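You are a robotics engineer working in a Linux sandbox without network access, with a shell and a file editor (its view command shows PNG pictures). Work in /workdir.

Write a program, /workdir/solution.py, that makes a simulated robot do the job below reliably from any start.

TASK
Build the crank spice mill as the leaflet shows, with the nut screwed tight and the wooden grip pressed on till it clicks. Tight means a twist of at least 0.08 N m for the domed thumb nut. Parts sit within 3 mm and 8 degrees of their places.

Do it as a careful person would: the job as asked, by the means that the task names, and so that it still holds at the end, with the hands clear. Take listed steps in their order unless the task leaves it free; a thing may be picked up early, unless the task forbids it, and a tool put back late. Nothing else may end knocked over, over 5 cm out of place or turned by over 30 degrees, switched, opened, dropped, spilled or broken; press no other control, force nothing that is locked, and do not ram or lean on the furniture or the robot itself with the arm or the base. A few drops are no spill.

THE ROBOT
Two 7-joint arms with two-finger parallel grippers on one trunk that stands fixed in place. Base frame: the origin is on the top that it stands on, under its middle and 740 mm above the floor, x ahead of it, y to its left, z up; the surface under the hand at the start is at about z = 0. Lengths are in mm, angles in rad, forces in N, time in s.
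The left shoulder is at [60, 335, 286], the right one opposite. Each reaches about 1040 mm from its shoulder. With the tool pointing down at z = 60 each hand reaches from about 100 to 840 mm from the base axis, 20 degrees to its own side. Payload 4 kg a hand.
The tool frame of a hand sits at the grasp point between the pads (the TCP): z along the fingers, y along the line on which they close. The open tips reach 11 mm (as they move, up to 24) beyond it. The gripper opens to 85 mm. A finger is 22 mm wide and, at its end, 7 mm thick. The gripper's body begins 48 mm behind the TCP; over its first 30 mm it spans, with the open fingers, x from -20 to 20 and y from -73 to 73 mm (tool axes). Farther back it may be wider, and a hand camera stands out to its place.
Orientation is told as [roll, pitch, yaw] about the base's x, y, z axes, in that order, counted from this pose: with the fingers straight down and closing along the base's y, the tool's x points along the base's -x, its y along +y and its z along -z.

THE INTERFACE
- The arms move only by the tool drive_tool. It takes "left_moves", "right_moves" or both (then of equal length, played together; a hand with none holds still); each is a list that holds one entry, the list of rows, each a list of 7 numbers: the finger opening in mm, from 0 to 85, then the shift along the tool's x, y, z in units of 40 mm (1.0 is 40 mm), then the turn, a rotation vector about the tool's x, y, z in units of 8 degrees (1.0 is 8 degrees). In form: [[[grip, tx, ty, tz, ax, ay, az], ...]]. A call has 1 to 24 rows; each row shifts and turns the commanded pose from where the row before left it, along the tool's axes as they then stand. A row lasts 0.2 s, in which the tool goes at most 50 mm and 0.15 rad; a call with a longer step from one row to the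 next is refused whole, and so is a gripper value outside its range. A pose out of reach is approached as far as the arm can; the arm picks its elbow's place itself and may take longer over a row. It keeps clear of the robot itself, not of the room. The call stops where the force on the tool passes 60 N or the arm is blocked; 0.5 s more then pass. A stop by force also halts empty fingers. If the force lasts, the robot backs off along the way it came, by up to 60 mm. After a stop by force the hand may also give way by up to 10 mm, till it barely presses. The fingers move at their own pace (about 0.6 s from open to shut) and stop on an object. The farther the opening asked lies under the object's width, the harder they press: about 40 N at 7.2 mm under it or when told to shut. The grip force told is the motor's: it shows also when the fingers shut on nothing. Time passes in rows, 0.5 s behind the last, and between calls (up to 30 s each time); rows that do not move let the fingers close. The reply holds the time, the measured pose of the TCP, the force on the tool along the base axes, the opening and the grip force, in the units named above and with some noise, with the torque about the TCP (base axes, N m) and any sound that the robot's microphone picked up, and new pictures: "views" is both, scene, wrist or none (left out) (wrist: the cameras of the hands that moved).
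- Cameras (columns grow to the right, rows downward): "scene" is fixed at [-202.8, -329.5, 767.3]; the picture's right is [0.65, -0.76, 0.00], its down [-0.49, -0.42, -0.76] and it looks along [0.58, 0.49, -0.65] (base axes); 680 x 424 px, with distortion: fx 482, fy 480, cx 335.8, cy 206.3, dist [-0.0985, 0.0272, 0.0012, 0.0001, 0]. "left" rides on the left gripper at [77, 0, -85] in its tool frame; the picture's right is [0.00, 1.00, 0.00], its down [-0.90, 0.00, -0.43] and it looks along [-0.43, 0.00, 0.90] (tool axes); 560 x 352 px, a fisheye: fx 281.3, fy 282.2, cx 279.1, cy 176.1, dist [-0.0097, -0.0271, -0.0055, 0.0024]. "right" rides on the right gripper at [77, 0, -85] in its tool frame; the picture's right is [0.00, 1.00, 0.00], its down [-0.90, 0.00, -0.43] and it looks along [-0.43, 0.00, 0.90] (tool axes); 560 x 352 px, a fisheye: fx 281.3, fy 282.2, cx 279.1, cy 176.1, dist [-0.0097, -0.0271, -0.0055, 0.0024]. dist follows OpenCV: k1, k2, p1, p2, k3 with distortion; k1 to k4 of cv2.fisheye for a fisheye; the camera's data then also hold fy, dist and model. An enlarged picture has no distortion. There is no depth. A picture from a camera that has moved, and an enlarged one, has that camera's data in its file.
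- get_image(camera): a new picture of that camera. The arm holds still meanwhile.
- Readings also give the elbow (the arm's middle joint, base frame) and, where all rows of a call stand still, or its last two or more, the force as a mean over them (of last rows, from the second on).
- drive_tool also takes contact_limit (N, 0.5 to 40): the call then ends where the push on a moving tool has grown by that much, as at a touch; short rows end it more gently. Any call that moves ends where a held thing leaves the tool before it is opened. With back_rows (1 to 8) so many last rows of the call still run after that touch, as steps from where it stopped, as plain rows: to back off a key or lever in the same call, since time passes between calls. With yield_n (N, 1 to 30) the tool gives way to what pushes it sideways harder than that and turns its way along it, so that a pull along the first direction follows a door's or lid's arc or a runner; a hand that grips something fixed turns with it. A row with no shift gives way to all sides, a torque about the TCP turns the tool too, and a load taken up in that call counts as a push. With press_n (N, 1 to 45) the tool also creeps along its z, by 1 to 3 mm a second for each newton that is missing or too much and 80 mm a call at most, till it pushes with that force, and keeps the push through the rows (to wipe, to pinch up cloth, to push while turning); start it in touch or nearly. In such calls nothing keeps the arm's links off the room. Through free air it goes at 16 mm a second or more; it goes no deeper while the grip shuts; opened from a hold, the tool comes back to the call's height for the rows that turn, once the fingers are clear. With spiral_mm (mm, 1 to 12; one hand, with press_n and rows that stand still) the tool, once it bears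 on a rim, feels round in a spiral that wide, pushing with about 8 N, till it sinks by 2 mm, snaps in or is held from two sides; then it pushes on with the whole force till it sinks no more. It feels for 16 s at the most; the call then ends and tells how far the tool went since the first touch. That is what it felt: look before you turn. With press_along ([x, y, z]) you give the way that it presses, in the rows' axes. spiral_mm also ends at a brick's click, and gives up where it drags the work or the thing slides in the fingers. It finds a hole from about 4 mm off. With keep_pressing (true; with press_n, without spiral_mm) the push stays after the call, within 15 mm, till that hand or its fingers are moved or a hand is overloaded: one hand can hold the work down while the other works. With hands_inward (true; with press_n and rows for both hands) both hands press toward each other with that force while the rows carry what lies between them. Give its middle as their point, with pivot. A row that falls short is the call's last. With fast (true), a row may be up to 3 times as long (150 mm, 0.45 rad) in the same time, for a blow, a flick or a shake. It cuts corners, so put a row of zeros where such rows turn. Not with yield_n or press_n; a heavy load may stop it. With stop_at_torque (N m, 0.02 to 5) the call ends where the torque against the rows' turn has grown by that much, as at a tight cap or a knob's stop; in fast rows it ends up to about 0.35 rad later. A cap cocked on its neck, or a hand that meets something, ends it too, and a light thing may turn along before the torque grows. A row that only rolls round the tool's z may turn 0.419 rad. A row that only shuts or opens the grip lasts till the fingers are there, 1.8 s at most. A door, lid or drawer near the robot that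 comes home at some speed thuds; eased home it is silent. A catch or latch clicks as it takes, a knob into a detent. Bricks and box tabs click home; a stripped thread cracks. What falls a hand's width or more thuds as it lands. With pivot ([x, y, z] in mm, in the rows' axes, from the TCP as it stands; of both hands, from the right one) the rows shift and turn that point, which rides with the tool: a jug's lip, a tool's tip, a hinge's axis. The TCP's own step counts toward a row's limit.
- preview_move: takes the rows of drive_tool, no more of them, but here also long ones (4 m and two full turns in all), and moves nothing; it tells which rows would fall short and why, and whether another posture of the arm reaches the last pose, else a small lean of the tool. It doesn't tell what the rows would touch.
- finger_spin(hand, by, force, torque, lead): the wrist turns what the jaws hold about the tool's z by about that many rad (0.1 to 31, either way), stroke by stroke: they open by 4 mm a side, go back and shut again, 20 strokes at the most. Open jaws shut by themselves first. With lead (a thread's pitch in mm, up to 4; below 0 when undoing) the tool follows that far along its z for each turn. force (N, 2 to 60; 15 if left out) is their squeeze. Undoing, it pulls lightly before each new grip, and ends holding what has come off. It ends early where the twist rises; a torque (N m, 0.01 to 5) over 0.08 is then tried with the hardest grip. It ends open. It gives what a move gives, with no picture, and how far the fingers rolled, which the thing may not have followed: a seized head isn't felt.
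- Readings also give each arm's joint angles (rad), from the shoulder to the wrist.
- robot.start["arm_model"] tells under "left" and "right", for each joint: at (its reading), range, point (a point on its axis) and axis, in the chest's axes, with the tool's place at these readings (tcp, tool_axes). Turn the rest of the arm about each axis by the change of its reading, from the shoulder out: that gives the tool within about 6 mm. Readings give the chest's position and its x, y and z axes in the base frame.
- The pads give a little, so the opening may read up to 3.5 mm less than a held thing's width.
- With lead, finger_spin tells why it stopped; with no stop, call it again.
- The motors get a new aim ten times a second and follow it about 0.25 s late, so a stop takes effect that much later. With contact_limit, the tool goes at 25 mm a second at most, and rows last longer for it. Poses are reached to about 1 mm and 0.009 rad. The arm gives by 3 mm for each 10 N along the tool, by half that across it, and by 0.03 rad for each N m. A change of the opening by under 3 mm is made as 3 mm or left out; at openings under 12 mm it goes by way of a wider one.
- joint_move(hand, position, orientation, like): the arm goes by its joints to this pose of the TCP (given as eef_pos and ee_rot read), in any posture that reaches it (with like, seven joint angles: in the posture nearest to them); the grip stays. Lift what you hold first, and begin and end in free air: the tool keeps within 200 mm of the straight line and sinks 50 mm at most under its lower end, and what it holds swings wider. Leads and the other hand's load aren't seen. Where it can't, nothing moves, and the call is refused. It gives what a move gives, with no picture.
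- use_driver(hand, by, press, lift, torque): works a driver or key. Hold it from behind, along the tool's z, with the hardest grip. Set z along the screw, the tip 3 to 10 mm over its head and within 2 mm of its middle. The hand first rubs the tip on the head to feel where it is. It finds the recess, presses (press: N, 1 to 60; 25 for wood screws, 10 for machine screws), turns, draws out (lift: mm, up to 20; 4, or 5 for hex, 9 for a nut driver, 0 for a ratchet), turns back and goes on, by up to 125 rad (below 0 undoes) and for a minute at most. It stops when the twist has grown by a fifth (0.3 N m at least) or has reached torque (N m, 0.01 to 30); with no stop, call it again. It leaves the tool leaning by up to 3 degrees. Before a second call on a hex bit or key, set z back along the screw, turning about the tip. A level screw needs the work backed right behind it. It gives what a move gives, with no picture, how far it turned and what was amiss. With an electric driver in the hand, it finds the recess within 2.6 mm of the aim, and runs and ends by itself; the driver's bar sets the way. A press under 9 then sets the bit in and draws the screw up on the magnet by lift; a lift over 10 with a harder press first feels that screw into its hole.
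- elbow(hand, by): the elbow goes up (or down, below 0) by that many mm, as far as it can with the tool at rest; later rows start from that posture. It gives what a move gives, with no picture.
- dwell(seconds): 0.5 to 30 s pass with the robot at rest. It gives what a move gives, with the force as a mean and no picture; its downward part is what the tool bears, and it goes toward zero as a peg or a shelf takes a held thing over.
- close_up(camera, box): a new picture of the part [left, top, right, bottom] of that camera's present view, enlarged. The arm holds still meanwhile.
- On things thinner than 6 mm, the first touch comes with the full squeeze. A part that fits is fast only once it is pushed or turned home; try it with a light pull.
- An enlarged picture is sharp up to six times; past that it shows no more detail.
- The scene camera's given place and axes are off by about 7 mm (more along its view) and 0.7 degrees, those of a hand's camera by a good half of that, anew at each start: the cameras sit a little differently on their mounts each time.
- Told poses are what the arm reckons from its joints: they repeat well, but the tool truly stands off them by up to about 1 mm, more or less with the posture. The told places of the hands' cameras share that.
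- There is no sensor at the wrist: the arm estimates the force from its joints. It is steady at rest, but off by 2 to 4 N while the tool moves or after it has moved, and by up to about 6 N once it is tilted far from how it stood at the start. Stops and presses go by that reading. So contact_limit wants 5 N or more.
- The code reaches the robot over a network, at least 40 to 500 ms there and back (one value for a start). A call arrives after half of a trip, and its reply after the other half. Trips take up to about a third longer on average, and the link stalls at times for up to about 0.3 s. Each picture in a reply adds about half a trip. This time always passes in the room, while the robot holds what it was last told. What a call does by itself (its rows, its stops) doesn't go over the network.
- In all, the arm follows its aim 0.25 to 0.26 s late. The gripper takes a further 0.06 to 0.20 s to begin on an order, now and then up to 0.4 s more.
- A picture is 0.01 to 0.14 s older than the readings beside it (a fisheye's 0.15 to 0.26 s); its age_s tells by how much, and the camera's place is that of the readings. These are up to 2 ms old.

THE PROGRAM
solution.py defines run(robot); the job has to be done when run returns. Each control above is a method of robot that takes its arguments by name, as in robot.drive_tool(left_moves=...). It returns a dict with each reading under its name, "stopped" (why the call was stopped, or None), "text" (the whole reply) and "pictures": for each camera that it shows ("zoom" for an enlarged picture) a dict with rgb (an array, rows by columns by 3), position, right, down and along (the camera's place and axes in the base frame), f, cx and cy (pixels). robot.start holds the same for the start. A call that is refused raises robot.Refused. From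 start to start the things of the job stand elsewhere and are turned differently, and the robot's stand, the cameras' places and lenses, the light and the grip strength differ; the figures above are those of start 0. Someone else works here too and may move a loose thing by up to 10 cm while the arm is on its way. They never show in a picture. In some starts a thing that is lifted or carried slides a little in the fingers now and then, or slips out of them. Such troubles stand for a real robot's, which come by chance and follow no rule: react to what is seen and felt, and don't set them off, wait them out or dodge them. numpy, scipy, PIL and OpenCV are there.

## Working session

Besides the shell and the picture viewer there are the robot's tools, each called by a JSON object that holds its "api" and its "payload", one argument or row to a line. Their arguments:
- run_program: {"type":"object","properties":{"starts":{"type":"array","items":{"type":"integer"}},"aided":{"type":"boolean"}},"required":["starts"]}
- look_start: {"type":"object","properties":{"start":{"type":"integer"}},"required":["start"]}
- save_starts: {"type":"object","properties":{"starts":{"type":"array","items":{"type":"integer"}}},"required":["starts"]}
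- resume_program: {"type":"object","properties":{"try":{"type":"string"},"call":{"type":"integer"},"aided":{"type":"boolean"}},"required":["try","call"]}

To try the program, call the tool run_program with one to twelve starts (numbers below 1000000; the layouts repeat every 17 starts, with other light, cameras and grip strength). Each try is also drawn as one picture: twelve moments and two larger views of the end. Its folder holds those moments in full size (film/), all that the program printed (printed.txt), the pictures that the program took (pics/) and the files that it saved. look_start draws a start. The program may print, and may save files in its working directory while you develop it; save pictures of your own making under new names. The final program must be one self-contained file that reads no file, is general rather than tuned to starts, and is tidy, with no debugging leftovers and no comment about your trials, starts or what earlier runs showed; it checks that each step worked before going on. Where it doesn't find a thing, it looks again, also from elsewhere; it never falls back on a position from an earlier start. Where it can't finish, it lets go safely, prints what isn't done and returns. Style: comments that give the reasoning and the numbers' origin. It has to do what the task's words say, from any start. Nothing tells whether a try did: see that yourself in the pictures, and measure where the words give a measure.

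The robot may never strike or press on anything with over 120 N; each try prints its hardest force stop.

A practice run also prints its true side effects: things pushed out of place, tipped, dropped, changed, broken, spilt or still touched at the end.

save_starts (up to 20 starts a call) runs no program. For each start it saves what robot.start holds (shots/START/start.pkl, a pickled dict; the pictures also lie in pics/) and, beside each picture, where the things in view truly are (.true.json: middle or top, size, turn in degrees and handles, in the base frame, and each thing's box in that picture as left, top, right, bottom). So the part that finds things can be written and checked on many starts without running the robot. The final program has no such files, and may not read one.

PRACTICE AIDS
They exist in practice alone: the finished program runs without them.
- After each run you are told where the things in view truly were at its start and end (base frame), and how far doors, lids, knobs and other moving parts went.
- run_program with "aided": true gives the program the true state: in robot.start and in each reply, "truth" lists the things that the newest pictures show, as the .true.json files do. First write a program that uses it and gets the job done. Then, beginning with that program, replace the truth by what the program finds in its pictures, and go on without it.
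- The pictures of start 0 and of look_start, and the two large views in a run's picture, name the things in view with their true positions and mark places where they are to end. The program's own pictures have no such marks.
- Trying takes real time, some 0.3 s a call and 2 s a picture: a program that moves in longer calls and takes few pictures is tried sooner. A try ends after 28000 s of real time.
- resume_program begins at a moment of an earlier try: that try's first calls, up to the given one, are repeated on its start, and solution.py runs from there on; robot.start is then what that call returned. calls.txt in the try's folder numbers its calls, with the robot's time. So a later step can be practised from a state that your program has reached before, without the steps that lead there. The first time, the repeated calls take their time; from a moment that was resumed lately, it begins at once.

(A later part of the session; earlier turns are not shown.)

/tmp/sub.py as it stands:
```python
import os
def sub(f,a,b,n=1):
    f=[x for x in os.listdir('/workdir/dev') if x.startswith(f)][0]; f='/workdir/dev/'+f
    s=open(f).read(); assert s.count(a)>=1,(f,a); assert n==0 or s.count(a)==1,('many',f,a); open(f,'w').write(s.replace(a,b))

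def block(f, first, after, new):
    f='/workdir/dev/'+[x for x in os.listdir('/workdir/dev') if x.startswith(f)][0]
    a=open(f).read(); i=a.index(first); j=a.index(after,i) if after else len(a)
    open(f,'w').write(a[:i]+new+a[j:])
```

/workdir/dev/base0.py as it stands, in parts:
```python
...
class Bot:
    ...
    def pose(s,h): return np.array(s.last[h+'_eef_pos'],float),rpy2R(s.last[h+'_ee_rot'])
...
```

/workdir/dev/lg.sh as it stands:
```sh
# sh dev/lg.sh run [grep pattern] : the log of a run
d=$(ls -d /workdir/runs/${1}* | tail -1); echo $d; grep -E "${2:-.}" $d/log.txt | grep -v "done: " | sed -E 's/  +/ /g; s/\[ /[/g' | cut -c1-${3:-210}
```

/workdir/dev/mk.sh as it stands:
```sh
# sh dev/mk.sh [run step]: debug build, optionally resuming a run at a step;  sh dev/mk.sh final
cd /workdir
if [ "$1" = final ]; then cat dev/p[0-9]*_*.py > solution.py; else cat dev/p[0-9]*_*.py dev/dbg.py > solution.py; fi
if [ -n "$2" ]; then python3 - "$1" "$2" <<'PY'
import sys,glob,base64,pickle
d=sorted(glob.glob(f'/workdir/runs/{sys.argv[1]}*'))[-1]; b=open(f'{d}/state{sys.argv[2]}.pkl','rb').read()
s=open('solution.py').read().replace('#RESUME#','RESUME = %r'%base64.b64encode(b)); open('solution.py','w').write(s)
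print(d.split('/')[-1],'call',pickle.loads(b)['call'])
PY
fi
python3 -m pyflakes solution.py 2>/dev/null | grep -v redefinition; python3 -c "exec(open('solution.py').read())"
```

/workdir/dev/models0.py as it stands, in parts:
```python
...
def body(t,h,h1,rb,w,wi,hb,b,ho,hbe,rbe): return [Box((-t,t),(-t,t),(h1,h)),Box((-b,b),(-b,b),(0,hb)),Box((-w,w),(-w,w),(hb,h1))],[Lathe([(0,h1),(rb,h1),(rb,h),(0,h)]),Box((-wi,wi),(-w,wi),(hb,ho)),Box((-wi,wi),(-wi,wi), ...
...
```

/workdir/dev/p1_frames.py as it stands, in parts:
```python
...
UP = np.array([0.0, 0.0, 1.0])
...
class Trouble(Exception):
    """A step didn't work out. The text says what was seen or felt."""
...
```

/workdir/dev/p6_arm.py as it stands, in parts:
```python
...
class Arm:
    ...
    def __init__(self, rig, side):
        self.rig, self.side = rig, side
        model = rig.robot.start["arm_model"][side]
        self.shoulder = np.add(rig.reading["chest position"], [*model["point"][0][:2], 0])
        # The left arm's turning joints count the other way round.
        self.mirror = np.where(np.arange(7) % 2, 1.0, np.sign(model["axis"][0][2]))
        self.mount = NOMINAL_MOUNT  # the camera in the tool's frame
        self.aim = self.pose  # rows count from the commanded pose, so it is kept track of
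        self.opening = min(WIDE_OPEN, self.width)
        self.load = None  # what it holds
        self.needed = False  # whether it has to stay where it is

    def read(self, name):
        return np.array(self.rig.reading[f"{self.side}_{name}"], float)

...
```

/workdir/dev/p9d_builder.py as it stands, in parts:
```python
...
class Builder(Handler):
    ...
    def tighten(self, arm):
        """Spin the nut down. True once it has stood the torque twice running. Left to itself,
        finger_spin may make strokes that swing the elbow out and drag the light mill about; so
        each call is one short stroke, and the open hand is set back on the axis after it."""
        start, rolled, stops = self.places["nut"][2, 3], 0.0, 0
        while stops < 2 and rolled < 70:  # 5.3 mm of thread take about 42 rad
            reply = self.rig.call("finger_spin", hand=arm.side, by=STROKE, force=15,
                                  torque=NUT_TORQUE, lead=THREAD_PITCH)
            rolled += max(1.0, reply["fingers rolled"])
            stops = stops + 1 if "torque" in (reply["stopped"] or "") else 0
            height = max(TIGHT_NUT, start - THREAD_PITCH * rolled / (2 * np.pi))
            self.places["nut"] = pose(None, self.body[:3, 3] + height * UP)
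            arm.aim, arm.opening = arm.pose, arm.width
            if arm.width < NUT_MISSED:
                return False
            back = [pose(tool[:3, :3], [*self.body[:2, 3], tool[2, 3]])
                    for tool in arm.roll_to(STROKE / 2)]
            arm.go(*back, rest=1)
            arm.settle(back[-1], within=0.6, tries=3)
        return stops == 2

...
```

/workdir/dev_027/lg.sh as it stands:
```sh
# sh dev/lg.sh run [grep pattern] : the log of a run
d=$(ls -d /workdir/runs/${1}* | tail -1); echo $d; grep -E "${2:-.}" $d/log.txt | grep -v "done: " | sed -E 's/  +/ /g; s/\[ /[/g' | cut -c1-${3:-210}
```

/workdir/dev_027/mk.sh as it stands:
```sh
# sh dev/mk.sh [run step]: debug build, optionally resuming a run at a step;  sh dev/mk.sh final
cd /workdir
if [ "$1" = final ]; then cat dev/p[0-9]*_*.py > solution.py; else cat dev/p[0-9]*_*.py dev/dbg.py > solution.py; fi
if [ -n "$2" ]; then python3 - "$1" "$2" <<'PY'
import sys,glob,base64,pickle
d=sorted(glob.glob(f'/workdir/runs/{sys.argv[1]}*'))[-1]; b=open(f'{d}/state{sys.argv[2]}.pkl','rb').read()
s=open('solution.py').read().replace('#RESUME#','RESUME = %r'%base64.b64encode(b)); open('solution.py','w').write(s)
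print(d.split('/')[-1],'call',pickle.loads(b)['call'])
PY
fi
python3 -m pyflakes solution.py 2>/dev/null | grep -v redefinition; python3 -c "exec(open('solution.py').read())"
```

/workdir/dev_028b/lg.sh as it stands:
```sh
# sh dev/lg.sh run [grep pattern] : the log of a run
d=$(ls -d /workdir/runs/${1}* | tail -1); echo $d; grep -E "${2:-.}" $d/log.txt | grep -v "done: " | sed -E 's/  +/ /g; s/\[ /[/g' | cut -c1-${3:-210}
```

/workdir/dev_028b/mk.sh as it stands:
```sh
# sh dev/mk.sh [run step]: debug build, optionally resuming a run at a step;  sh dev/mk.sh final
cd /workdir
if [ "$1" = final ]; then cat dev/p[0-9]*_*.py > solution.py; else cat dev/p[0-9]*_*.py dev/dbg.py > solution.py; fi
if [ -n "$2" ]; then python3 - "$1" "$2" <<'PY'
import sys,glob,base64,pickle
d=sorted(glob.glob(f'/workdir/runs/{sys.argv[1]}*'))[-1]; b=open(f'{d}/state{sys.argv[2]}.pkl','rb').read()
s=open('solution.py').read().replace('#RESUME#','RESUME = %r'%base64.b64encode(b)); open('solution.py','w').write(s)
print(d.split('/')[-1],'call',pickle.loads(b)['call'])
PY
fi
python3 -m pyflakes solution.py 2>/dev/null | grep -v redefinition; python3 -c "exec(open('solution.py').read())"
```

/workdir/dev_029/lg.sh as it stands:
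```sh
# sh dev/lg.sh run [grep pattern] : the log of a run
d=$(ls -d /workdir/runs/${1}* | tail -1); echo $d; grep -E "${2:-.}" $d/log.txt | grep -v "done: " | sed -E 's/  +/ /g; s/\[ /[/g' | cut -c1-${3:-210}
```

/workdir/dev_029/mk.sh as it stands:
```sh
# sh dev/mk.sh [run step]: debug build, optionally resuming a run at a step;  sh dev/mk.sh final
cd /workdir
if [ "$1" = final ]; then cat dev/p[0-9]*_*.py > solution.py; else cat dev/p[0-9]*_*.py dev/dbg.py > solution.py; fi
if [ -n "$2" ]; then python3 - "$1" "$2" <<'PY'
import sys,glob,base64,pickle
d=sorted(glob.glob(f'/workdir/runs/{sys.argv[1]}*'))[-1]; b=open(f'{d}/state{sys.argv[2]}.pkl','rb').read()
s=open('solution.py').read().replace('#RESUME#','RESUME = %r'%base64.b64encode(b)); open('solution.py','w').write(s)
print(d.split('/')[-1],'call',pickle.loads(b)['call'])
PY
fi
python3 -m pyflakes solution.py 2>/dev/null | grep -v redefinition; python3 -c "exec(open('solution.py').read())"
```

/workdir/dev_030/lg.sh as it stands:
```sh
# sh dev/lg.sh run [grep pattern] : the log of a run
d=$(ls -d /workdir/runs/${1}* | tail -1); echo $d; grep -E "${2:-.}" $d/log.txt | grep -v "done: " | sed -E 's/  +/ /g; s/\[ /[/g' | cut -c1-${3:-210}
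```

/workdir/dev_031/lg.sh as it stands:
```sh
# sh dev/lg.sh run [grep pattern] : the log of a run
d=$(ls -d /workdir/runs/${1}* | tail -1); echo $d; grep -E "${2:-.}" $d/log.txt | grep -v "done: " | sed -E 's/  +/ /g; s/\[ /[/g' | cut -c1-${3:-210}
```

```bash
cd /workdir; cat dev/p9a_mover.py; ls runs | tail -20
```

```text
# ======================================================================================
# Getting about
# ======================================================================================

WRIST_CEILING = 580.0  # a shelf hangs over the bench from 640 mm up
CARRY_HEIGHT = 62.0  # over every low part, also one that has been moved unseen
PARK_HEIGHT = 245.0  # over the finished mill, which is 211 mm high
SWING_SAG = 60.0  # in a move by the joints the tool may sink 50 mm
FORK_CLEAR = 150.0  # so far from the mill's axis, a level hand's tips are clear of the crank
STRAIN_LIMIT = 0.8
COLUMN = Lathe([(0, 0), (52, 0), (52, 190), (72, 210), (72, 360), (0, 360)]).surface(8.0)
MAST = rod(58, 0, 330).surface(8.0)


def cost_of(option):
    return option[0]


class Mover:
    """Moves the hands about the bench, clear of what is known to stand there."""

    def __init__(self, robot):
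        self.rig = Rig(robot)
        self.bench = Bench()
        self.places, self.built = self.bench.places, self.bench.built
        self.middle = 0.0  # the y of the middle of the work
        self.parks = {}

    def pillars(self):
        """Points on the robot's own mast and shoulders."""
        return [MAST, *(COLUMN + arm.shoulder * [1, 1, 0] for arm in self.rig.arms)]

    def obstacles(self, arm, without=(), at_once=False):
        """Points on all that this hand could run into. Unless the other hand has to stay
        where it is, plans count on its being parked by then."""
        other = self.rig.other(arm)
        there = other.pose if other.needed or at_once else self.parks[other]
        clouds = self.pillars() + [carry(there, block.surface(10.0)) for block in self.hand(other)]
        clouds += [carry(frame, SHAPES[name].cloud) for name, frame in self.places.items()
                   if name not in without]
        return np.vstack(clouds)

    def clearance(self, blocks, tool, obstacles):
        """How near these blocks in the tool's frame come to an obstacle, up to 30 mm. There are
        walls 195 mm behind the leaflet's foot, and 600 to 700 mm to the right of the work."""
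        corners = np.vstack([block.corners for block in blocks])
        local = carry(inverse(tool), obstacles)
        near = local[np.all((local > corners.min(0) - 30) & (local < corners.max(0) + 30), axis=1)]
        x, y, _ = carry(tool, corners).T
        return min(self.places["leaflet"][0, 3] + 180 - x.max(), y.min() - (self.middle - 590),
                   *(block.distance(near).min(initial=30.0) for block in blocks))

    def headroom(self, blocks, tool):
        """How high the lowest corner of these blocks is over the bench or a tray's floor."""
        corners = carry(tool, np.vstack([block.corners for block in blocks]))
        return min(corner[2] - self.bench.floor(corner)
                   for corner in corners[np.argsort(corners[:, 2])[:8]])

    def hand(self, arm):
        """The gripper and what it holds, as blocks."""
        blocks = gripper(arm.width if arm.load else max(arm.opening, arm.width))
        return blocks + [arm.load.bounds()] if arm.load else blocks

    def travel(self, arm, goal, opening=None):
        """Up, across and down to the goal, once the other hand is out of the way."""
        other = self.rig.other(arm)
        if not other.needed:
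            self.park(other)
        self.cross(arm, goal, opening)

    def park(self, arm):
        if gap(arm.aim, self.parks[arm])[0] > 5:
            self.cross(arm, self.parks[arm])

    def cross(self, arm, goal, opening=None):
        """Empty jaws go to the new opening on the way across, when they are clear."""
        opening = arm.opening if arm.load or opening is None else opening
        way = self.find_way(arm, goal, self.hand(arm) + gripper(opening) * (opening != arm.opening))
        if opening != arm.opening and way[0][2, 3] > arm.aim[2, 3] + 1:
            arm.go(way[0])
        arm.opening = opening
        for part in np.array_split(way, len(way) // 14 + 1):
            arm.go(*part, rest=1)
            arm.raise_elbow()

    def find_way(self, arm, goal, blocks):
        """The poses that lead to the goal, if need be by way of a place with room to unwind."""
        roll = arm.read("joint angles")[6] * arm.mirror[6]
        obstacles = self.obstacles(arm, at_once=True)
        best = self.leg(arm, [arm.aim, goal], roll, blocks, obstacles)
        for aside, height in itertools.product((0, -0.5, 0.5), (PARK_HEIGHT, 150)):
            hub = arm.hanging(heading(goal[:3, 3] - arm.shoulder) + aside, 380, height)
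            if best[0] > 1.5 and self.clearance(blocks, hub, obstacles) > 15:
                costs, (first, second) = zip(self.leg(arm, [arm.aim, hub], roll, blocks, obstacles),
                                             self.leg(arm, [hub, goal], 0.0, blocks, obstacles))
                best = min(best, (max(costs) + 0.3, first + second), key=cost_of)
        if best[0] == np.inf:
            raise Trouble(f"the {arm.side} hand has no free way")
        return best[1]

    def leg(self, arm, ends, roll, blocks, obstacles):
        """The cost and the poses of a way straight up, across as low as is free, and down."""
        goal, best = ends[1], (np.inf, [])
        if np.hypot(*(goal - ends[0])[:2, 3]) > 60:
            ends = [shifted(end, max(0, CARRY_HEIGHT - self.headroom(blocks, end)) * UP)
                    for end in ends]
        low, high = sorted(end[2, 3] for end in ends)
        # Past a strain of 1.2 the arm falls short or turns over.
        limit = max(1.2, *(arm.strain(end) + 0.1 for end in ends))
        for height in np.arange(low, max(high, WRIST_CEILING - HAND) + 20, 20):
            above = [shifted(end, max(0, height - end[2, 3]) * UP) for end in ends]
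            routes = [(arm.route_strain(route, roll) + 0.004 * len(route), [above[0], *route])
                      for route in arm.routes(*above)]
            for cost, route in sorted(routes, key=cost_of):
                cost += (height - low) / 400
                if cost < best[0] and max(map(arm.strain, route)) < limit:
                    between = [blend(a, b, 0.5) for a, b in zip(route, route[1:])]
                    room = min(self.clearance(blocks, tool, obstacles) for tool in route + between)
                    if room > 1.0:
                        cost += max(0, 15 - room) / 15
                        best = min(best, (cost, [*route, goal]), key=cost_of)
            if best[0] < 0.45 + (height - low) / 400:
                break
        return best

    def draw_in(self, arm):
        """Bring a hand in from under the shelf, so that it is free to rise in a swing."""
        low = shifted(arm.aim, (PARK_HEIGHT - arm.aim[2, 3]) * UP)
        near = arm.hanging(heading(low[:3, 3] - arm.shoulder), 310, PARK_HEIGHT)
        arm.drive(low, pose(low[:3, :3], near[:3, 3]), rest=1)

    def vantage(self, arm, point, radius, height, yaw, slant):
        """The reachable pose with a free view of a point that is nearest to the wished one,
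        after its cost."""
        blocks, obstacles = gripper(WIDE_OPEN), self.obstacles(arm)
        changes = itertools.product(wrap(circle(16)), (0, -0.15, 0.15, -0.3, 0.3, 0.5),
                                    (0, -0.3, 0.3, -0.55, 0.55), (0, 0.25, -0.2, 0.5))
        for cost, (aside, flatter, lean, farther) in sorted(
                ((np.abs(change) @ [0.5, 1.5, 0.7, 1.2], change) for change in changes),
                key=cost_of):
            tool = arm.looking_at(point, height * (1 + farther), yaw + aside, slant + flatter, lean)
            # The picture spans -0.18 to 1.06 rad from the fingers' line; the palm hides its end.
            if not (0 <= slant + flatter + lean <= 0.8 and arm.strain(tool) < 0.6
                    and tool[2, 3] - HAND * tool[2, 2] <= WRIST_CEILING):
                continue
            sight = carry(tool, arm.mount[:3, 3]) - point
            along = np.clip((obstacles - point) @ unit(sight), radius + 10, np.linalg.norm(sight))
            if (np.linalg.norm(obstacles - point - np.outer(along, unit(sight)), axis=1).min() > 8
                    and self.headroom(blocks, tool) > 25
                    and self.clearance(blocks, tool, obstacles) > 15):
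                return 2 * cost + arm.effort(tool), tool
        return np.inf, None

    def viewer(self, point, radius, height, yaw, slant):
        """The empty arm that gets such a view most easily; the yaw may be left to it."""
        def cost(arm):
            wish = arm.easy_yaw(point) if yaw is None else yaw
            return self.vantage(arm, point, radius, height, wish, slant)[0]
        return min((arm for arm in self.rig.arms if not arm.load), key=cost)

    def face(self, arm, point, *view):
        """Bring a hand's camera to such a view."""
        tool = self.vantage(arm, point, *view)[1]
        if tool is None:
            raise Trouble(f"the {arm.side} hand can't get a view of {np.round(point)}")
        self.travel(arm, tool, WIDE_OPEN)

    def look(self, arm, point, radius, *view):
        """An enlarged picture of what lies within the radius round a point. With None for the
        arm, the better one is taken."""
        arm = arm or self.viewer(point, radius, *view)
        self.face(arm, point, radius, *view)
        return arm.zoom(ball(point, radius))

    def recover(self):
        """After trouble: note what was dropped, and draw both hands back from the work."""
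        for arm in self.rig.arms:
            arm.needed = False
            if arm.load and arm.load.lost():
                self.places[arm.load.name] = self.bench.landing(arm.load.name, arm.load.frame)
                self.bench.upset.add(arm.load.name)
                arm.load = None
            if not arm.load and arm.aim[2, 2] > -0.3:  # a level hand leaves the crank backward
                within = FORK_CLEAR - np.hypot(*(arm.aim - self.places["body"])[:2, 3])
                if within > 5:
                    arm.jaws(66)
                    arm.drive(arm.aim @ pose(None, -min(within, 60) * UP), step=10)
            else:
                higher = [shifted(arm.aim, rise * UP) for rise in (80, 60, 40, 20)]
                for tool in higher:
                    if tool[2, 3] < PARK_HEIGHT + 20 and arm.strain(tool) < STRAIN_LIMIT:
                        arm.drive(tool, step=15)
                        break
        for arm in self.parks:
            if arm.turned_over():
                self.draw_in(arm)
                arm.drive(shifted(arm.aim, SWING_SAG * UP), rest=1)
                arm.swing(shifted(self.parks[arm], SWING_SAG * UP))

030_start58
030_start59
030_start60
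030_start62
030_start65
031_start68
031_start72
031_start73
031_start74
031_start75
031_start77
031_start78
031_start80
032_start72
033_start72
034_start72
035_start82
035_start84
035_start90
036_start90
```

```bash
cd /workdir; python3 - <<'EOF'
exec(open('/tmp/sub.py').read())
sub('p6', '''        self.aim = self.pose
        raise Trouble(f"the {self.side} hand fell''', '''        if stopped or np.linalg.norm(self.read("force")) < 10:  # else it pushes on toward its aim
            self.aim = self.pose
        raise Trouble(f"the {self.side} hand fell''')
sub('p9d', '''        start, rolled, stops = self.places["nut"][2, 3], 0.0, 0
''', '''        start, rolled, stops = self.places["nut"][2, 3], 0.0, 0
        over = arm.pose[2, 3] - start
''')
sub('p9d', '''            back = [pose(tool[:3, :3], [*self.body[:2, 3], tool[2, 3]])
''', '''            back = [pose(tool[:3, :3], self.body[:3, 3] + (height + over) * UP)
''')
EOF
sh dev/mk.sh final; python3 dev/unused.py; awk 'length>100' dev/p[0-9]*_*.py; sh dev/mk.sh; (OMP_NUM_THREADS=1 timeout 500 python3 dev/kin.py 7 2>&1 | tail -5) & (OMP_NUM_THREADS=1 timeout 500 python3 dev/kin.py 8 2>&1 | tail -5); wait
```

```text
unused ['run']
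seating {'name', 'arm', 'width', 'hold'}
undefined set()
8 OK 60s calls 304 t 797 worst (0.61, 'left', 'slide_drawer_in', [293.0, 402.0, 164.0], [0.3, 0.1, 0.0, 2.3, -0.0, 0.7, -0.2], 308) 
     body:l draw:l draw:r ring:l0.4 spin:l hopp:l cove:r coll:l sett:r cran:r0.5 nut:l grip:l nut:l
7 OK 77s calls 311 t 811 worst (0.68, 'left', 'crank', [445.0, -47.0, 243.0], [-0.8, 0.9, 0.0, 0.7, -0.0, 1.9, 1.0], 690) 
     body:l draw:l0.6 draw:l ring:l0.7 ring:l spin:l hopp:l cove:r coll:r sett:r cran:l nut:r grip:r0.4 nut:r
```

{"api": "run_program", "payload": {
  "starts": [100,101,102,103,104,105,106,107,108]
}}

```text
start 100: the program ran to its end; ended at 1587 s after 729 calls; force stops 0; side effects: none; picture: runs/037_start100/film.png
truly, at the start (base frame, mm): mill body middle [318.0, 90.0, 43.0], turned -180.0 degrees; grounds drawer middle [253.0, 296.0, 24.0], turned -96.0 degrees; ring burr middle [255.0, 401.0, 19.0], turned -96.0 degrees; burr spindle middle [432.0, 275.0, 78.0], turned -96.0 degrees; brass hopper middle [374.0, 383.0, 29.0], turned -96.0 degrees; hopper cover middle [296.0, -105.0, 17.0], turned -90.0 degrees; spacer collar middle [401.0, -80.0, 10.0], turned -90.0 degrees; setting ring middle [401.0, -135.0, 9.0], turned -90.0 degrees; crank arm middle [405.0, -120.0, 26.0], turned 134.0 degrees; domed thumb nut middle [401.0, -193.0, 14.0], turned -90.0 degrees; crank grip middle [180.0, -112.0, 17.0], turned 15.0 degrees; crank tray middle [376.0, -135.0, 7.0], turned -90.0 degrees; burr tray middle [338.0, 336.0, 8.0], turned -96.0 degrees; leaflet middle [647.0, 110.0, 133.0], turned -90.0 degrees
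truly, at the end (base frame, mm): mill body middle [400.0, 88.0, 43.0], turned -89.0 degrees; grounds drawer middle [380.0, 87.0, 32.0], turned -89.0 degrees; brass hopper middle [399.0, 88.0, 111.0], turned -126.0 degrees; hopper cover middle [400.0, 87.0, 143.0], turned 31.0 degrees; spacer collar middle [400.0, 87.0, 162.0], turned -84.0 degrees; setting ring middle [400.0, 87.0, 174.0], turned 14.0 degrees; crank arm middle [401.0, 47.0, 187.0], turned -90.0 degrees; domed thumb nut middle [401.0, 86.0, 197.0], turned -141.0 degrees; crank grip middle [401.0, 7.0, 194.0], turned -23.0 degrees; burr tray middle [338.0, 336.0, 8.0], turned -96.0 degrees; crank tray middle [376.0, -135.0, 7.0], turned -90.0 degrees
the grip is not where it was
the mill is built

start 101: the program ran to its end; ended at 1454 s after 670 calls; force stops 0; side effects: none; picture: runs/037_start101/film.png
truly, at the start (base frame, mm): mill body middle [314.0, -89.0, 43.0], turned 131.0 degrees; grounds drawer middle [242.0, 101.0, 24.0], turned -88.0 degrees; ring burr middle [199.0, 200.0, 19.0], turned 59.0 degrees; burr spindle middle [421.0, 107.0, 78.0], turned -88.0 degrees; brass hopper middle [348.0, 204.0, 29.0], turned -88.0 degrees; hopper cover middle [206.0, -343.0, 17.0], turned -84.0 degrees; spacer collar middle [308.0, -306.0, 10.0], turned -84.0 degrees; setting ring middle [314.0, -361.0, 9.0], turned -84.0 degrees; crank arm middle [379.0, -384.0, 25.0], turned 124.0 degrees; domed thumb nut middle [320.0, -418.0, 14.0], turned -84.0 degrees; crank grip middle [169.0, -429.0, 21.0], turned -69.0 degrees; leaflet middle [595.0, -131.0, 133.0], turned -90.0 degrees; burr tray middle [320.0, 153.0, 8.0], turned -88.0 degrees; crank tray middle [289.0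, -364.0, 7.0], turned -84.0 degrees
truly, at the end (base frame, mm): mill body middle [402.0, -82.0, 43.0], turned -89.0 degrees; grounds drawer middle [382.0, -82.0, 32.0], turned -89.0 degrees; ring burr middle [402.0, -82.0, 83.0], turned 149.0 degrees; burr spindle middle [402.0, -83.0, 125.0], turned 92.0 degrees; brass hopper middle [401.0, -83.0, 111.0], turned -88.0 degrees; hopper cover middle [402.0, -83.0, 143.0], turned -99.0 degrees; spacer collar middle [402.0, -83.0, 162.0], turned -91.0 degrees; setting ring middle [402.0, -84.0, 174.0], turned -119.0 degrees; crank arm middle [404.0, -123.0, 187.0], turned -88.0 degrees; domed thumb nut middle [403.0, -84.0, 197.0], turned -98.0 degrees; crank grip middle [405.0, -163.0, 194.0], turned 114.0 degrees; crank tray middle [289.0, -364.0, 7.0], turned -84.0 degrees
the mill is built

start 102: the program ran to its end; ended at 1587 s after 678 calls; force stops 0; side effects: none; picture: runs/037_start102/film.png
truly, at the start (base frame, mm): mill body middle [433.0, 171.0, 43.0], turned -81.0 degrees; grounds drawer middle [266.0, 397.0, 24.0], turned -94.0 degrees; ring burr middle [274.0, 538.0, 19.0], turned 164.0 degrees; burr spindle middle [445.0, 384.0, 78.0], turned -94.0 degrees; brass hopper middle [383.0, 489.0, 29.0], turned -94.0 degrees; hopper cover middle [260.0, 6.0, 17.0], turned -94.0 degrees; spacer collar middle [367.0, 25.0, 10.0], turned -94.0 degrees; setting ring middle [363.0, -30.0, 9.0], turned -94.0 degrees; crank arm middle [490.0, -120.0, 22.0], turned -68.0 degrees; domed thumb nut middle [360.0, -88.0, 14.0], turned -94.0 degrees; crank grip middle [226.0, -95.0, 21.0], turned -46.0 degrees; crank tray middle [338.0, -29.0, 7.0], turned -94.0 degrees; burr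 tray middle [349.0, 441.0, 8.0], turned -94.0 degrees; leaflet middle [624.0, 164.0, 133.0], turned -90.0 degrees
truly, at the end (base frame, mm): mill body middle [402.0, 175.0, 43.0], turned -92.0 degrees; grounds drawer middle [382.0, 175.0, 32.0], turned -92.0 degrees; ring burr middle [402.0, 174.0, 83.0], turned 29.0 degrees; burr spindle middle [403.0, 174.0, 125.0], turned 0.0 degrees; brass hopper middle [403.0, 175.0, 111.0], turned -123.0 degrees; hopper cover middle [403.0, 175.0, 143.0], turned 42.0 degrees; spacer collar middle [403.0, 174.0, 162.0], turned -18.0 degrees; setting ring middle [403.0, 174.0, 174.0], turned -135.0 degrees; crank arm middle [403.0, 135.0, 187.0], turned -91.0 degrees; domed thumb nut middle [404.0, 174.0, 197.0], turned -166.0 degrees; crank grip middle [403.0, 95.0, 194.0], turned 32.0 degrees; burr tray middle [349.0, 441.0, 8.0], turned -94.0 degrees; crank tray middle [338.0, -29.0, 7.0], turned -94.0 degrees
trouble: the crank points -4 degrees aside
the mill is built

start 103: the program ran to its end; ended at 1930 s after 812 calls; force stops 0; side effects: none; picture: runs/037_start103/film.png
truly, at the start (base frame, mm): mill body middle [353.0, -101.0, 43.0], turned 40.0 degrees; grounds drawer middle [254.0, 119.0, 24.0], turned -97.0 degrees; ring burr middle [266.0, 237.0, 19.0], turned -159.0 degrees; burr spindle middle [433.0, 96.0, 78.0], turned -97.0 degrees; brass hopper middle [376.0, 204.0, 29.0], turned -97.0 degrees; hopper cover middle [240.0, -328.0, 17.0], turned -86.0 degrees; spacer collar middle [343.0, -296.0, 10.0], turned -86.0 degrees; setting ring middle [347.0, -350.0, 9.0], turned -86.0 degrees; crank arm middle [448.0, -292.0, 20.0], turned -96.0 degrees; domed thumb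 nut middle [352.0, -408.0, 14.0], turned -86.0 degrees; crank grip middle [223.0, -413.0, 21.0], turned 115.0 degrees; crank tray middle [322.0, -352.0, 7.0], turned -86.0 degrees; leaflet middle [640.0, -128.0, 133.0], turned -88.0 degrees; burr tray middle [340.0, 159.0, 8.0], turned -97.0 degrees
truly, at the end (base frame, mm): mill body middle [400.0, -101.0, 43.0], turned -90.0 degrees; grounds drawer middle [381.0, -101.0, 32.0], turned -90.0 degrees; ring burr middle [401.0, -101.0, 83.0], turned 172.0 degrees; burr spindle middle [400.0, -101.0, 125.0], turned 91.0 degrees; brass hopper middle [400.0, -101.0, 111.0], turned -98.0 degrees; hopper cover middle [401.0, -101.0, 143.0], turned -71.0 degrees; spacer collar middle [401.0, -101.0, 162.0], turned 16.0 degrees; setting ring middle [400.0, -101.0, 174.0], turned -141.0 degrees; crank arm middle [402.0, -140.0, 187.0], turned -88.0 degrees; domed thumb nut middle [400.0, -101.0, 197.0], turned -103.0 degrees; crank grip middle [403.0, -180.0, 194.0], turned -17.0 degrees; crank tray middle [322.0, -352.0, 7.0], turned -86.0 degrees
the crank is not where it was
trouble: the right hand fell 73 mm and 0.31 rad short (out of reach)
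the mill is built

start 104: the program ran to its end; ended at 1476 s after 689 calls; force stops 0; side effects: none; picture: runs/037_start104/film.png
truly, at the start (base frame, mm): mill body middle [370.0, -104.0, 43.0], turned -83.0 degrees; grounds drawer middle [287.0, 122.0, 24.0], turned -179.0 degrees; ring burr middle [149.0, 154.0, 15.0], turned -180.0 degrees; burr spindle middle [476.0, 80.0, 78.0], turned -90.0 degrees; brass hopper middle [406.0, 180.0, 29.0], turned -90.0 degrees; hopper cover middle [274.0, -316.0, 18.0], turned -88.0 degrees; spacer collar middle [401.0, -280.0, 10.0], turned -90.0 degrees; setting ring middle [401.0, -335.0, 9.0], turned -90.0 degrees; crank arm middle [511.0, -448.0, 12.0], turned 2.0 degrees; domed thumb nut middle [401.0, -393.0, 14.0], turned -90.0 degrees; crank grip middle [193.0, -397.0, 17.0], turned 105.0 degrees; crank tray middle [376.0, -335.0, 7.0], turned -90.0 degrees; leaflet middle [642.0, -111.0, 133.0], turned -91.0 degrees; burr tray middle [376.0, 130.0, 8.0], turned -90.0 degrees; leaflet middle [634.0, -90.0, 793.0], turned -90.0 degrees
truly, at the end (base frame, mm): mill body middle [372.0, -102.0, 43.0], turned -84.0 degrees; grounds drawer middle [352.0, -105.0, 32.0], turned -84.0 degrees; ring burr middle [371.0, -103.0, 83.0], turned 105.0 degrees; burr spindle middle [372.0, -103.0, 125.0], turned 94.0 degrees; brass hopper middle [372.0, -103.0, 111.0], turned -106.0 degrees; hopper cover middle [372.0, -103.0, 143.0], turned -59.0 degrees; spacer collar middle [372.0, -104.0, 162.0], turned -172.0 degrees; setting ring middle [372.0, -104.0, 174.0], turned 38.0 degrees; crank arm middle [375.0, -143.0, 187.0], turned -85.0 degrees; domed thumb nut middle [372.0, -104.0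, 197.0], turned -144.0 degrees; crank grip middle [379.0, -183.0, 194.0], turned -54.0 degrees; crank tray middle [376.0, -335.0, 7.0], turned -90.0 degrees
trouble: the nut is not where it was measured
the nut is not where it was
the mill is built

start 105: the program ran to its end; ended at 1460 s after 704 calls; force stops 0; side effects: none; picture: runs/037_start105/film.png
truly, at the start (base frame, mm): mill body middle [440.0, -131.0, 43.0], turned -73.0 degrees; grounds drawer middle [251.0, 50.0, 24.0], turned -93.0 degrees; ring burr middle [247.0, 155.0, 19.0], turned -93.0 degrees; burr spindle middle [431.0, 39.0, 78.0], turned -93.0 degrees; brass hopper middle [367.0, 143.0, 29.0], turned -93.0 degrees; hopper cover middle [305.0, -312.0, 17.0], turned -36.0 degrees; spacer collar middle [401.0, -280.0, 10.0], turned -90.0 degrees; setting ring middle [401.0, -335.0, 9.0], turned -90.0 degrees; crank arm middle [489.0, -314.0, 25.0], turned -84.0 degrees; domed thumb nut middle [401.0, -393.0, 14.0], turned -90.0 degrees; crank grip middle [207.0, -342.0, 17.0], turned -165.0 degrees; crank tray middle [376.0, -335.0, 7.0], turned -90.0 degrees; leaflet middle [636.0, -110.0, 133.0], turned -90.0 degrees; burr tray middle [334.0, 95.0, 8.0], turned -93.0 degrees
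truly, at the end (base frame, mm): mill body middle [401.0, -130.0, 43.0], turned -90.0 degrees; grounds drawer middle [381.0, -129.0, 32.0], turned -90.0 degrees; ring burr middle [401.0, -130.0, 83.0], turned 120.0 degrees; burr spindle middle [401.0, -130.0, 125.0], turned -1.0 degrees; brass hopper middle [401.0, -131.0, 111.0], turned -93.0 degrees; hopper cover middle [401.0, -130.0, 143.0], turned -51.0 degrees; setting ring middle [401.0, -130.0, 174.0], turned 53.0 degrees; crank arm middle [401.0, -169.0, 187.0], turned -90.0 degrees; domed thumb nut middle [401.0, -130.0, 197.0], turned 41.0 degrees; crank grip middle [401.0, -210.0, 194.0], turned 102.0 degrees; crank tray middle [376.0, -335.0, 7.0], turned -90.0 degrees
trouble: the ring burr catches 17.3 mm over its seat
trouble: the ring burr catches 16.9 mm over its seat
the mill is built

start 106: the program ran to its end; ended at 1359 s after 644 calls; force stops 0; side effects: none; picture: runs/037_start106/film.png
truly, at the start (base frame, mm): mill body middle [319.0, 72.0, 43.0], turned 83.0 degrees; grounds drawer middle [258.0, 306.0, 24.0], turned -96.0 degrees; ring burr middle [225.0, 426.0, 19.0], turned 105.0 degrees; burr spindle middle [436.0, 286.0, 78.0], turned -96.0 degrees; brass hopper middle [378.0, 393.0, 29.0], turned -96.0 degrees; hopper cover middle [289.0, -94.0, 17.0], turned 61.0 degrees; spacer collar middle [401.0, -80.0, 10.0], turned -90.0 degrees; setting ring middle [401.0, -135.0, 9.0], turned -90.0 degrees; crank arm middle [473.0, -144.0, 16.0], turned 0.0 degrees; domed thumb nut middle [401.0, -193.0, 14.0], turned -90.0 degrees; crank grip middle [141.0, -203.0, 17.0], turned 6.0 degrees; burr tray middle [342.0, 347.0, 8.0], turned -96.0 degrees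; leaflet middle [636.0, 90.0, 133.0], turned -90.0 degrees; crank tray middle [376.0, -135.0, 7.0], turned -90.0 degrees
truly, at the end (base frame, mm): mill body middle [402.0, 70.0, 43.0], turned -88.0 degrees; grounds drawer middle [382.0, 68.0, 32.0], turned -88.0 degrees; ring burr middle [402.0, 70.0, 83.0], turned 60.0 degrees; burr spindle middle [402.0, 69.0, 125.0], turned -178.0 degrees; brass hopper middle [402.0, 70.0, 111.0], turned -125.0 degrees; hopper cover middle [402.0, 69.0, 143.0], turned 135.0 degrees; spacer collar middle [402.0, 69.0, 162.0], turned -94.0 degrees; setting ring middle [402.0, 69.0, 174.0], turned -28.0 degrees; crank arm middle [405.0, 29.0, 187.0], turned -87.0 degrees; domed thumb nut middle [402.0, 68.0, 197.0], turned -151.0 degrees; crank grip middle [407.0, -11.0, 194.0], turned 102.0 degrees; burr tray middle [342.0, 347.0, 8.0], turned -96.0 degrees; crank tray middle [376.0, -135.0, 7.0], turned -90.0 degrees
the mill is built

start 107: the program ran to its end; ended at 1417 s after 694 calls; force stops 0; side effects: none; picture: runs/037_start107/film.png
truly, at the start (base frame, mm): mill body middle [291.0, 194.0, 43.0], turned -159.0 degrees; grounds drawer middle [196.0, 380.0, 24.0], turned -90.0 degrees; ring burr middle [4.0, 473.0, 15.0], turned 4.0 degrees; burr spindle middle [376.0, 380.0, 78.0], turned -90.0 degrees; brass hopper middle [306.0, 480.0, 29.0], turned -90.0 degrees; hopper cover middle [196.0, -5.0, 17.0], turned -90.0 degrees; spacer collar middle [301.0, 20.0, 10.0], turned -90.0 degrees; setting ring middle [301.0, -35.0, 9.0], turned -90.0 degrees; crank arm middle [233.0, 80.0, 14.0], turned 178.0 degrees; domed thumb nut middle [301.0, -93.0, 14.0], turned -90.0 degrees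; crank grip middle [108.0, 6.0, 17.0], turned 131.0 degrees; leaflet middle [542.0, 194.0, 133.0], turned -91.0 degrees; burr tray middle [276.0, 430.0, 8.0], turned -90.0 degrees; crank tray middle [276.0, -35.0, 7.0], turned -90.0 degrees
truly, at the end (base frame, mm): mill body middle [343.0, 193.0, 43.0], turned -89.0 degrees; grounds drawer middle [323.0, 192.0, 32.0], turned -89.0 degrees; ring burr middle [343.0, 193.0, 83.0], turned -131.0 degrees; burr spindle middle [343.0, 193.0, 125.0], turned 0.0 degrees; brass hopper middle [343.0, 194.0, 111.0], turned 0.0 degrees; hopper cover middle [344.0, 193.0, 143.0], turned -150.0 degrees; spacer collar middle [343.0, 193.0, 162.0], turned -150.0 degrees; setting ring middle [343.0, 193.0, 174.0], turned -151.0 degrees; crank arm middle [343.0, 154.0, 187.0], turned -90.0 degrees; domed thumb nut middle [343.0, 193.0, 197.0], turned 174.0 degrees; crank grip middle [344.0, 113.0, 194.0], turned 118.0 degrees; burr tray middle [276.0, 430.0, 8.0], turned -90.0 degrees; crank tray middle [276.0, -35.0, 7.0], turned -90.0 degrees
the mill is built

start 108: the program ran to its end; ended at 556 s after 248 calls; force stops 0; side effects: none; picture: runs/037_start108/film.png
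truly, at the start (base frame, mm): mill body middle [407.0, -102.0, 43.0], turned -171.0 degrees; grounds drawer middle [296.0, 80.0, 24.0], turned -90.0 degrees; ring burr middle [168.0, 134.0, 15.0], turned 50.0 degrees; burr spindle middle [476.0, 80.0, 78.0], turned -90.0 degrees; brass hopper middle [406.0, 180.0, 29.0], turned -90.0 degrees; hopper cover middle [254.0, -307.0, 17.0], turned -19.0 degrees; spacer collar middle [375.0, -305.0, 10.0], turned -91.0 degrees; setting ring middle [373.0, -360.0, 9.0], turned -91.0 degrees; crank arm middle [464.0, -432.0, 24.0], turned -147.0 degrees; domed thumb nut middle [372.0, -418.0, 14.0], turned -91.0 degrees; crank grip middle [232.0, -423.0, 21.0], turned 135.0 degrees; leaflet middle [646.0, -123.0, 133.0], turned -91.0 degrees; crank tray middle [348.0, -360.0, 7.0], turned -91.0 degrees; burr tray middle [376.0, 130.0, 8.0], turned -90.0 degrees
truly, at the end (base frame, mm): mill body middle [443.0, -103.0, 43.0], turned -90.0 degrees; grounds drawer middle [334.0, -100.0, 25.0], turned -92.0 degrees; ring burr middle [168.0, 134.0, 15.0], turned 50.0 degrees; burr spindle middle [476.0, 80.0, 78.0], turned -90.0 degrees; brass hopper middle [406.0, 180.0, 29.0], turned -90.0 degrees; hopper cover middle [254.0, -307.0, 17.0], turned -19.0 degrees; spacer collar middle [375.0, -305.0, 10.0], turned -91.0 degrees; setting ring middle [373.0, -360.0, 9.0], turned -91.0 degrees; crank arm middle [464.0, -432.0, 24.0], turned -147.0 degrees; domed thumb nut middle [372.0, -418.0, 14.0], turned -91.0 degrees; crank grip middle [232.0, -423.0, 21.0], turned 135.0 degrees; crank tray middle [348.0, -360.0, 7.0], turned -91.0 degrees
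the body is not where it was
trouble: the fingers met something on their way down to the drawer's knob
trouble: the fingers met something on their way down to the drawer's knob
trouble: the fingers met something on their way down to the drawer's knob
trouble: the fingers met something on their way down to the drawer's knob
trouble: the fingers met something on their way down to the drawer's knob
not done: slide the drawer in; put the ring burr on; put the spindle on; put the hopper on; put the cover on;
```

```bash
cd /workdir; sh dev/lg.sh 037_start108 . 260 | sed -n '18,70p'
```

```text
[66 v33 110s] collar [374.2 -305. 4. ][0. 0. 0.]
[66 v33 110s] mount left [-1.2 4.3 -4.2][0. 0.3 0.3]
[66 v33 110s] mount right [3. 3.8 0. ][-0.3 0.1 -0.4]
[66 v33 110s] STEP 1 real 154s
[71 v35 137s] inspect right body True [0.65 0.59] [406.1 -101.9 0. ][0. 0. 8.9] 
[77 v36 155s] mouth False [406.1 -101.9 0. ][0. 0. -81.1]
[83 v37 175s] mouth True [406.1 -101.9 0. ][0. 0. -171.1]
[83 v37 175s] site [400. -101.9 0. ][0. 0. -90.] []
[83 v37 175s] grasp body left cost 0.0 [370.9 -107.4 89. ][180. 0. -81.1] open 54 strain 0.0
[96 v39 202s] held body w 33.3 [0.6] [409.4 -101.6 0.1][0. -0. -171.1] J [-1. 0.8 -0. 1.5 0. 0.9 -0.5] 
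[97 v39 208s] release body [400. -103. -2.6][-0.2 -0.3 -89.7] J [-1.1 0.9 -0.4 1.3 0.3 1. 0.7]
[106 v41 226s] inspect right body True [0.64 0.52] [399.3 -103.6 0. ][0. 0. -90.1] 
[112 v42 245s] mouth True [399.3 -103.6 0. ][0. 0. -90.1]
[112 v42 245s] STEP 2 real 258s
[117 v44 256s] inspect left drawer True [0.5 0.54] [265.9 80.3 4. ][0. 0. -90.2] 
[117 v44 256s] grasp drawer left cost 0.1 [279.9 80.3 25.5][180. 0. -0.2] open 85.0 strain 0.0
[133 v46 274s] held drawer w 78.0 [0.58] [266.3 81.5 4.9][0.2 0.4 -90.3] J [-1.1 0.6 -0.4 2.2 0.6 0.4 0.3] 
[137 v47 280s] check drawer 0.61 
[139 v48 282s] check drawer 0.62 
[148 v48 297s] lower False [307.5 -101.4 12.4][0. -0.5 -90.4] F [0.2 -0.9 -1.8]
[148 v48 297s] release drawer [307.5 -101.4 12.4][0. -0.5 -90.4] J [-1.2 0.8 -0.3 1.7 0.4 0.7 0.7]
[157 v50 315s] inspect right body False [0.13 0.15] [398.7 -102.7 0. ][0. 0. -89.4] 
[157 v50 315s] the body is not where it was
[157 v50 315s] seek body
[157 v50 315s] round body [399.28 -103.55 0. ] 
[165 v54 329s] inspect right body True [0.7 0.55] [442. -102.5 0. ][0. 0. -0.3] 
[171 v55 348s] drawer 69.19046743567759 [0.35] [322.8 -98.8 5.5][6.9 0. -92. ] 
[177 v55 368s] trouble: the fingers met something on their way down to the drawer's knob
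[177 v55 368s] at level_drawer < push_drawer < slide_drawer_in < attempt [('left', '[295.6 560.7 239.1][179.9 -0.1 44.1]', 85.2), ('right', '[295.3 -98.7 63.7][180. 0.2 -0.2]', 31.5)]
[182 v57 375s] inspect right body True [0.69 0.56] [442. -102.7 0. ][0. 0. -90.3] 
[188 v58 394s] drawer 68.5779576610787 [0.33] [323.4 -99.2 5.5][6.9 0. -92. ] 
[194 v58 414s] trouble: the fingers met something on their way down to the drawer's knob
[194 v58 414s] at level_drawer < push_drawer < slide_drawer_in < attempt [('left', '[295.6 561.4 239.1][180. 0.1 44.2]', 85.2), ('right', '[294.6 -98. 63.4][180. -0.1 -0.4]', 31.5)]
[199 v60 420s] inspect right body True [0.69 0.58] [442.2 -102.5 0. ][0. 0. -90.3] 
[205 v61 439s] drawer 69.11380730606072 [0.35] [323.1 -99.1 5.5][6.9 0. -91.9] 
[211 v61 459s] trouble: the fingers met something on their way down to the drawer's knob
[211 v61 459s] at level_drawer < push_drawer < slide_drawer_in < attempt [('left', '[296. 561.4 239.2][179.9 0. 44. ]', 85.2), ('right', '[294.6 -98.1 63.5][179.9 -0.3 -0. ]', 32.4)]
[216 v63 466s] inspect right body True [0.68 0.57] [442.3 -102.7 0. ][0. 0. -90.3] 
[222 v64 484s] drawer 68.83199302068516 [0.32] [323.5 -99.2 5.5][6.9 0. -92. ] 
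[228 v64 504s] trouble: the fingers met something on their way down to the drawer's knob
[228 v64 504s] at level_drawer < push_drawer < slide_drawer_in < attempt [('left', '[296.3 561.4 239.6][179.7 0.1 43.9]', 85.2), ('right', '[295.1 -98.9 63.7][-179.8 0.2 -0.4]', 32.7)]
[233 v66 511s] inspect right body True [0.7 0.53] [442.5 -102.2 0. ][0. 0. -90.3] 
[239 v67 529s] drawer 70.04116157568484 [0.34] [322.5 -99.4 5.5][6.9 0. -91.7] 
[245 v67 549s] trouble: the fingers met something on their way down to the drawer's knob
[245 v67 549s] at level_drawer < push_drawer < slide_drawer_in < attempt [('left', '[296.2 562. 239.5][179.7 -0.1 43.8]', 85.2), ('right', '[294.1 -97.9 63.6][179.7 0. -0.3]', 32.4)]
[245 v67 549s] STEP 3 real 485s
[246 v67 551s] STEP 4 real 486s
[246 v67 551s] STEP 5 real 486s
[246 v67 551s] STEP 6 real 486s
[246 v67 551s] STEP 7 real 486s
```

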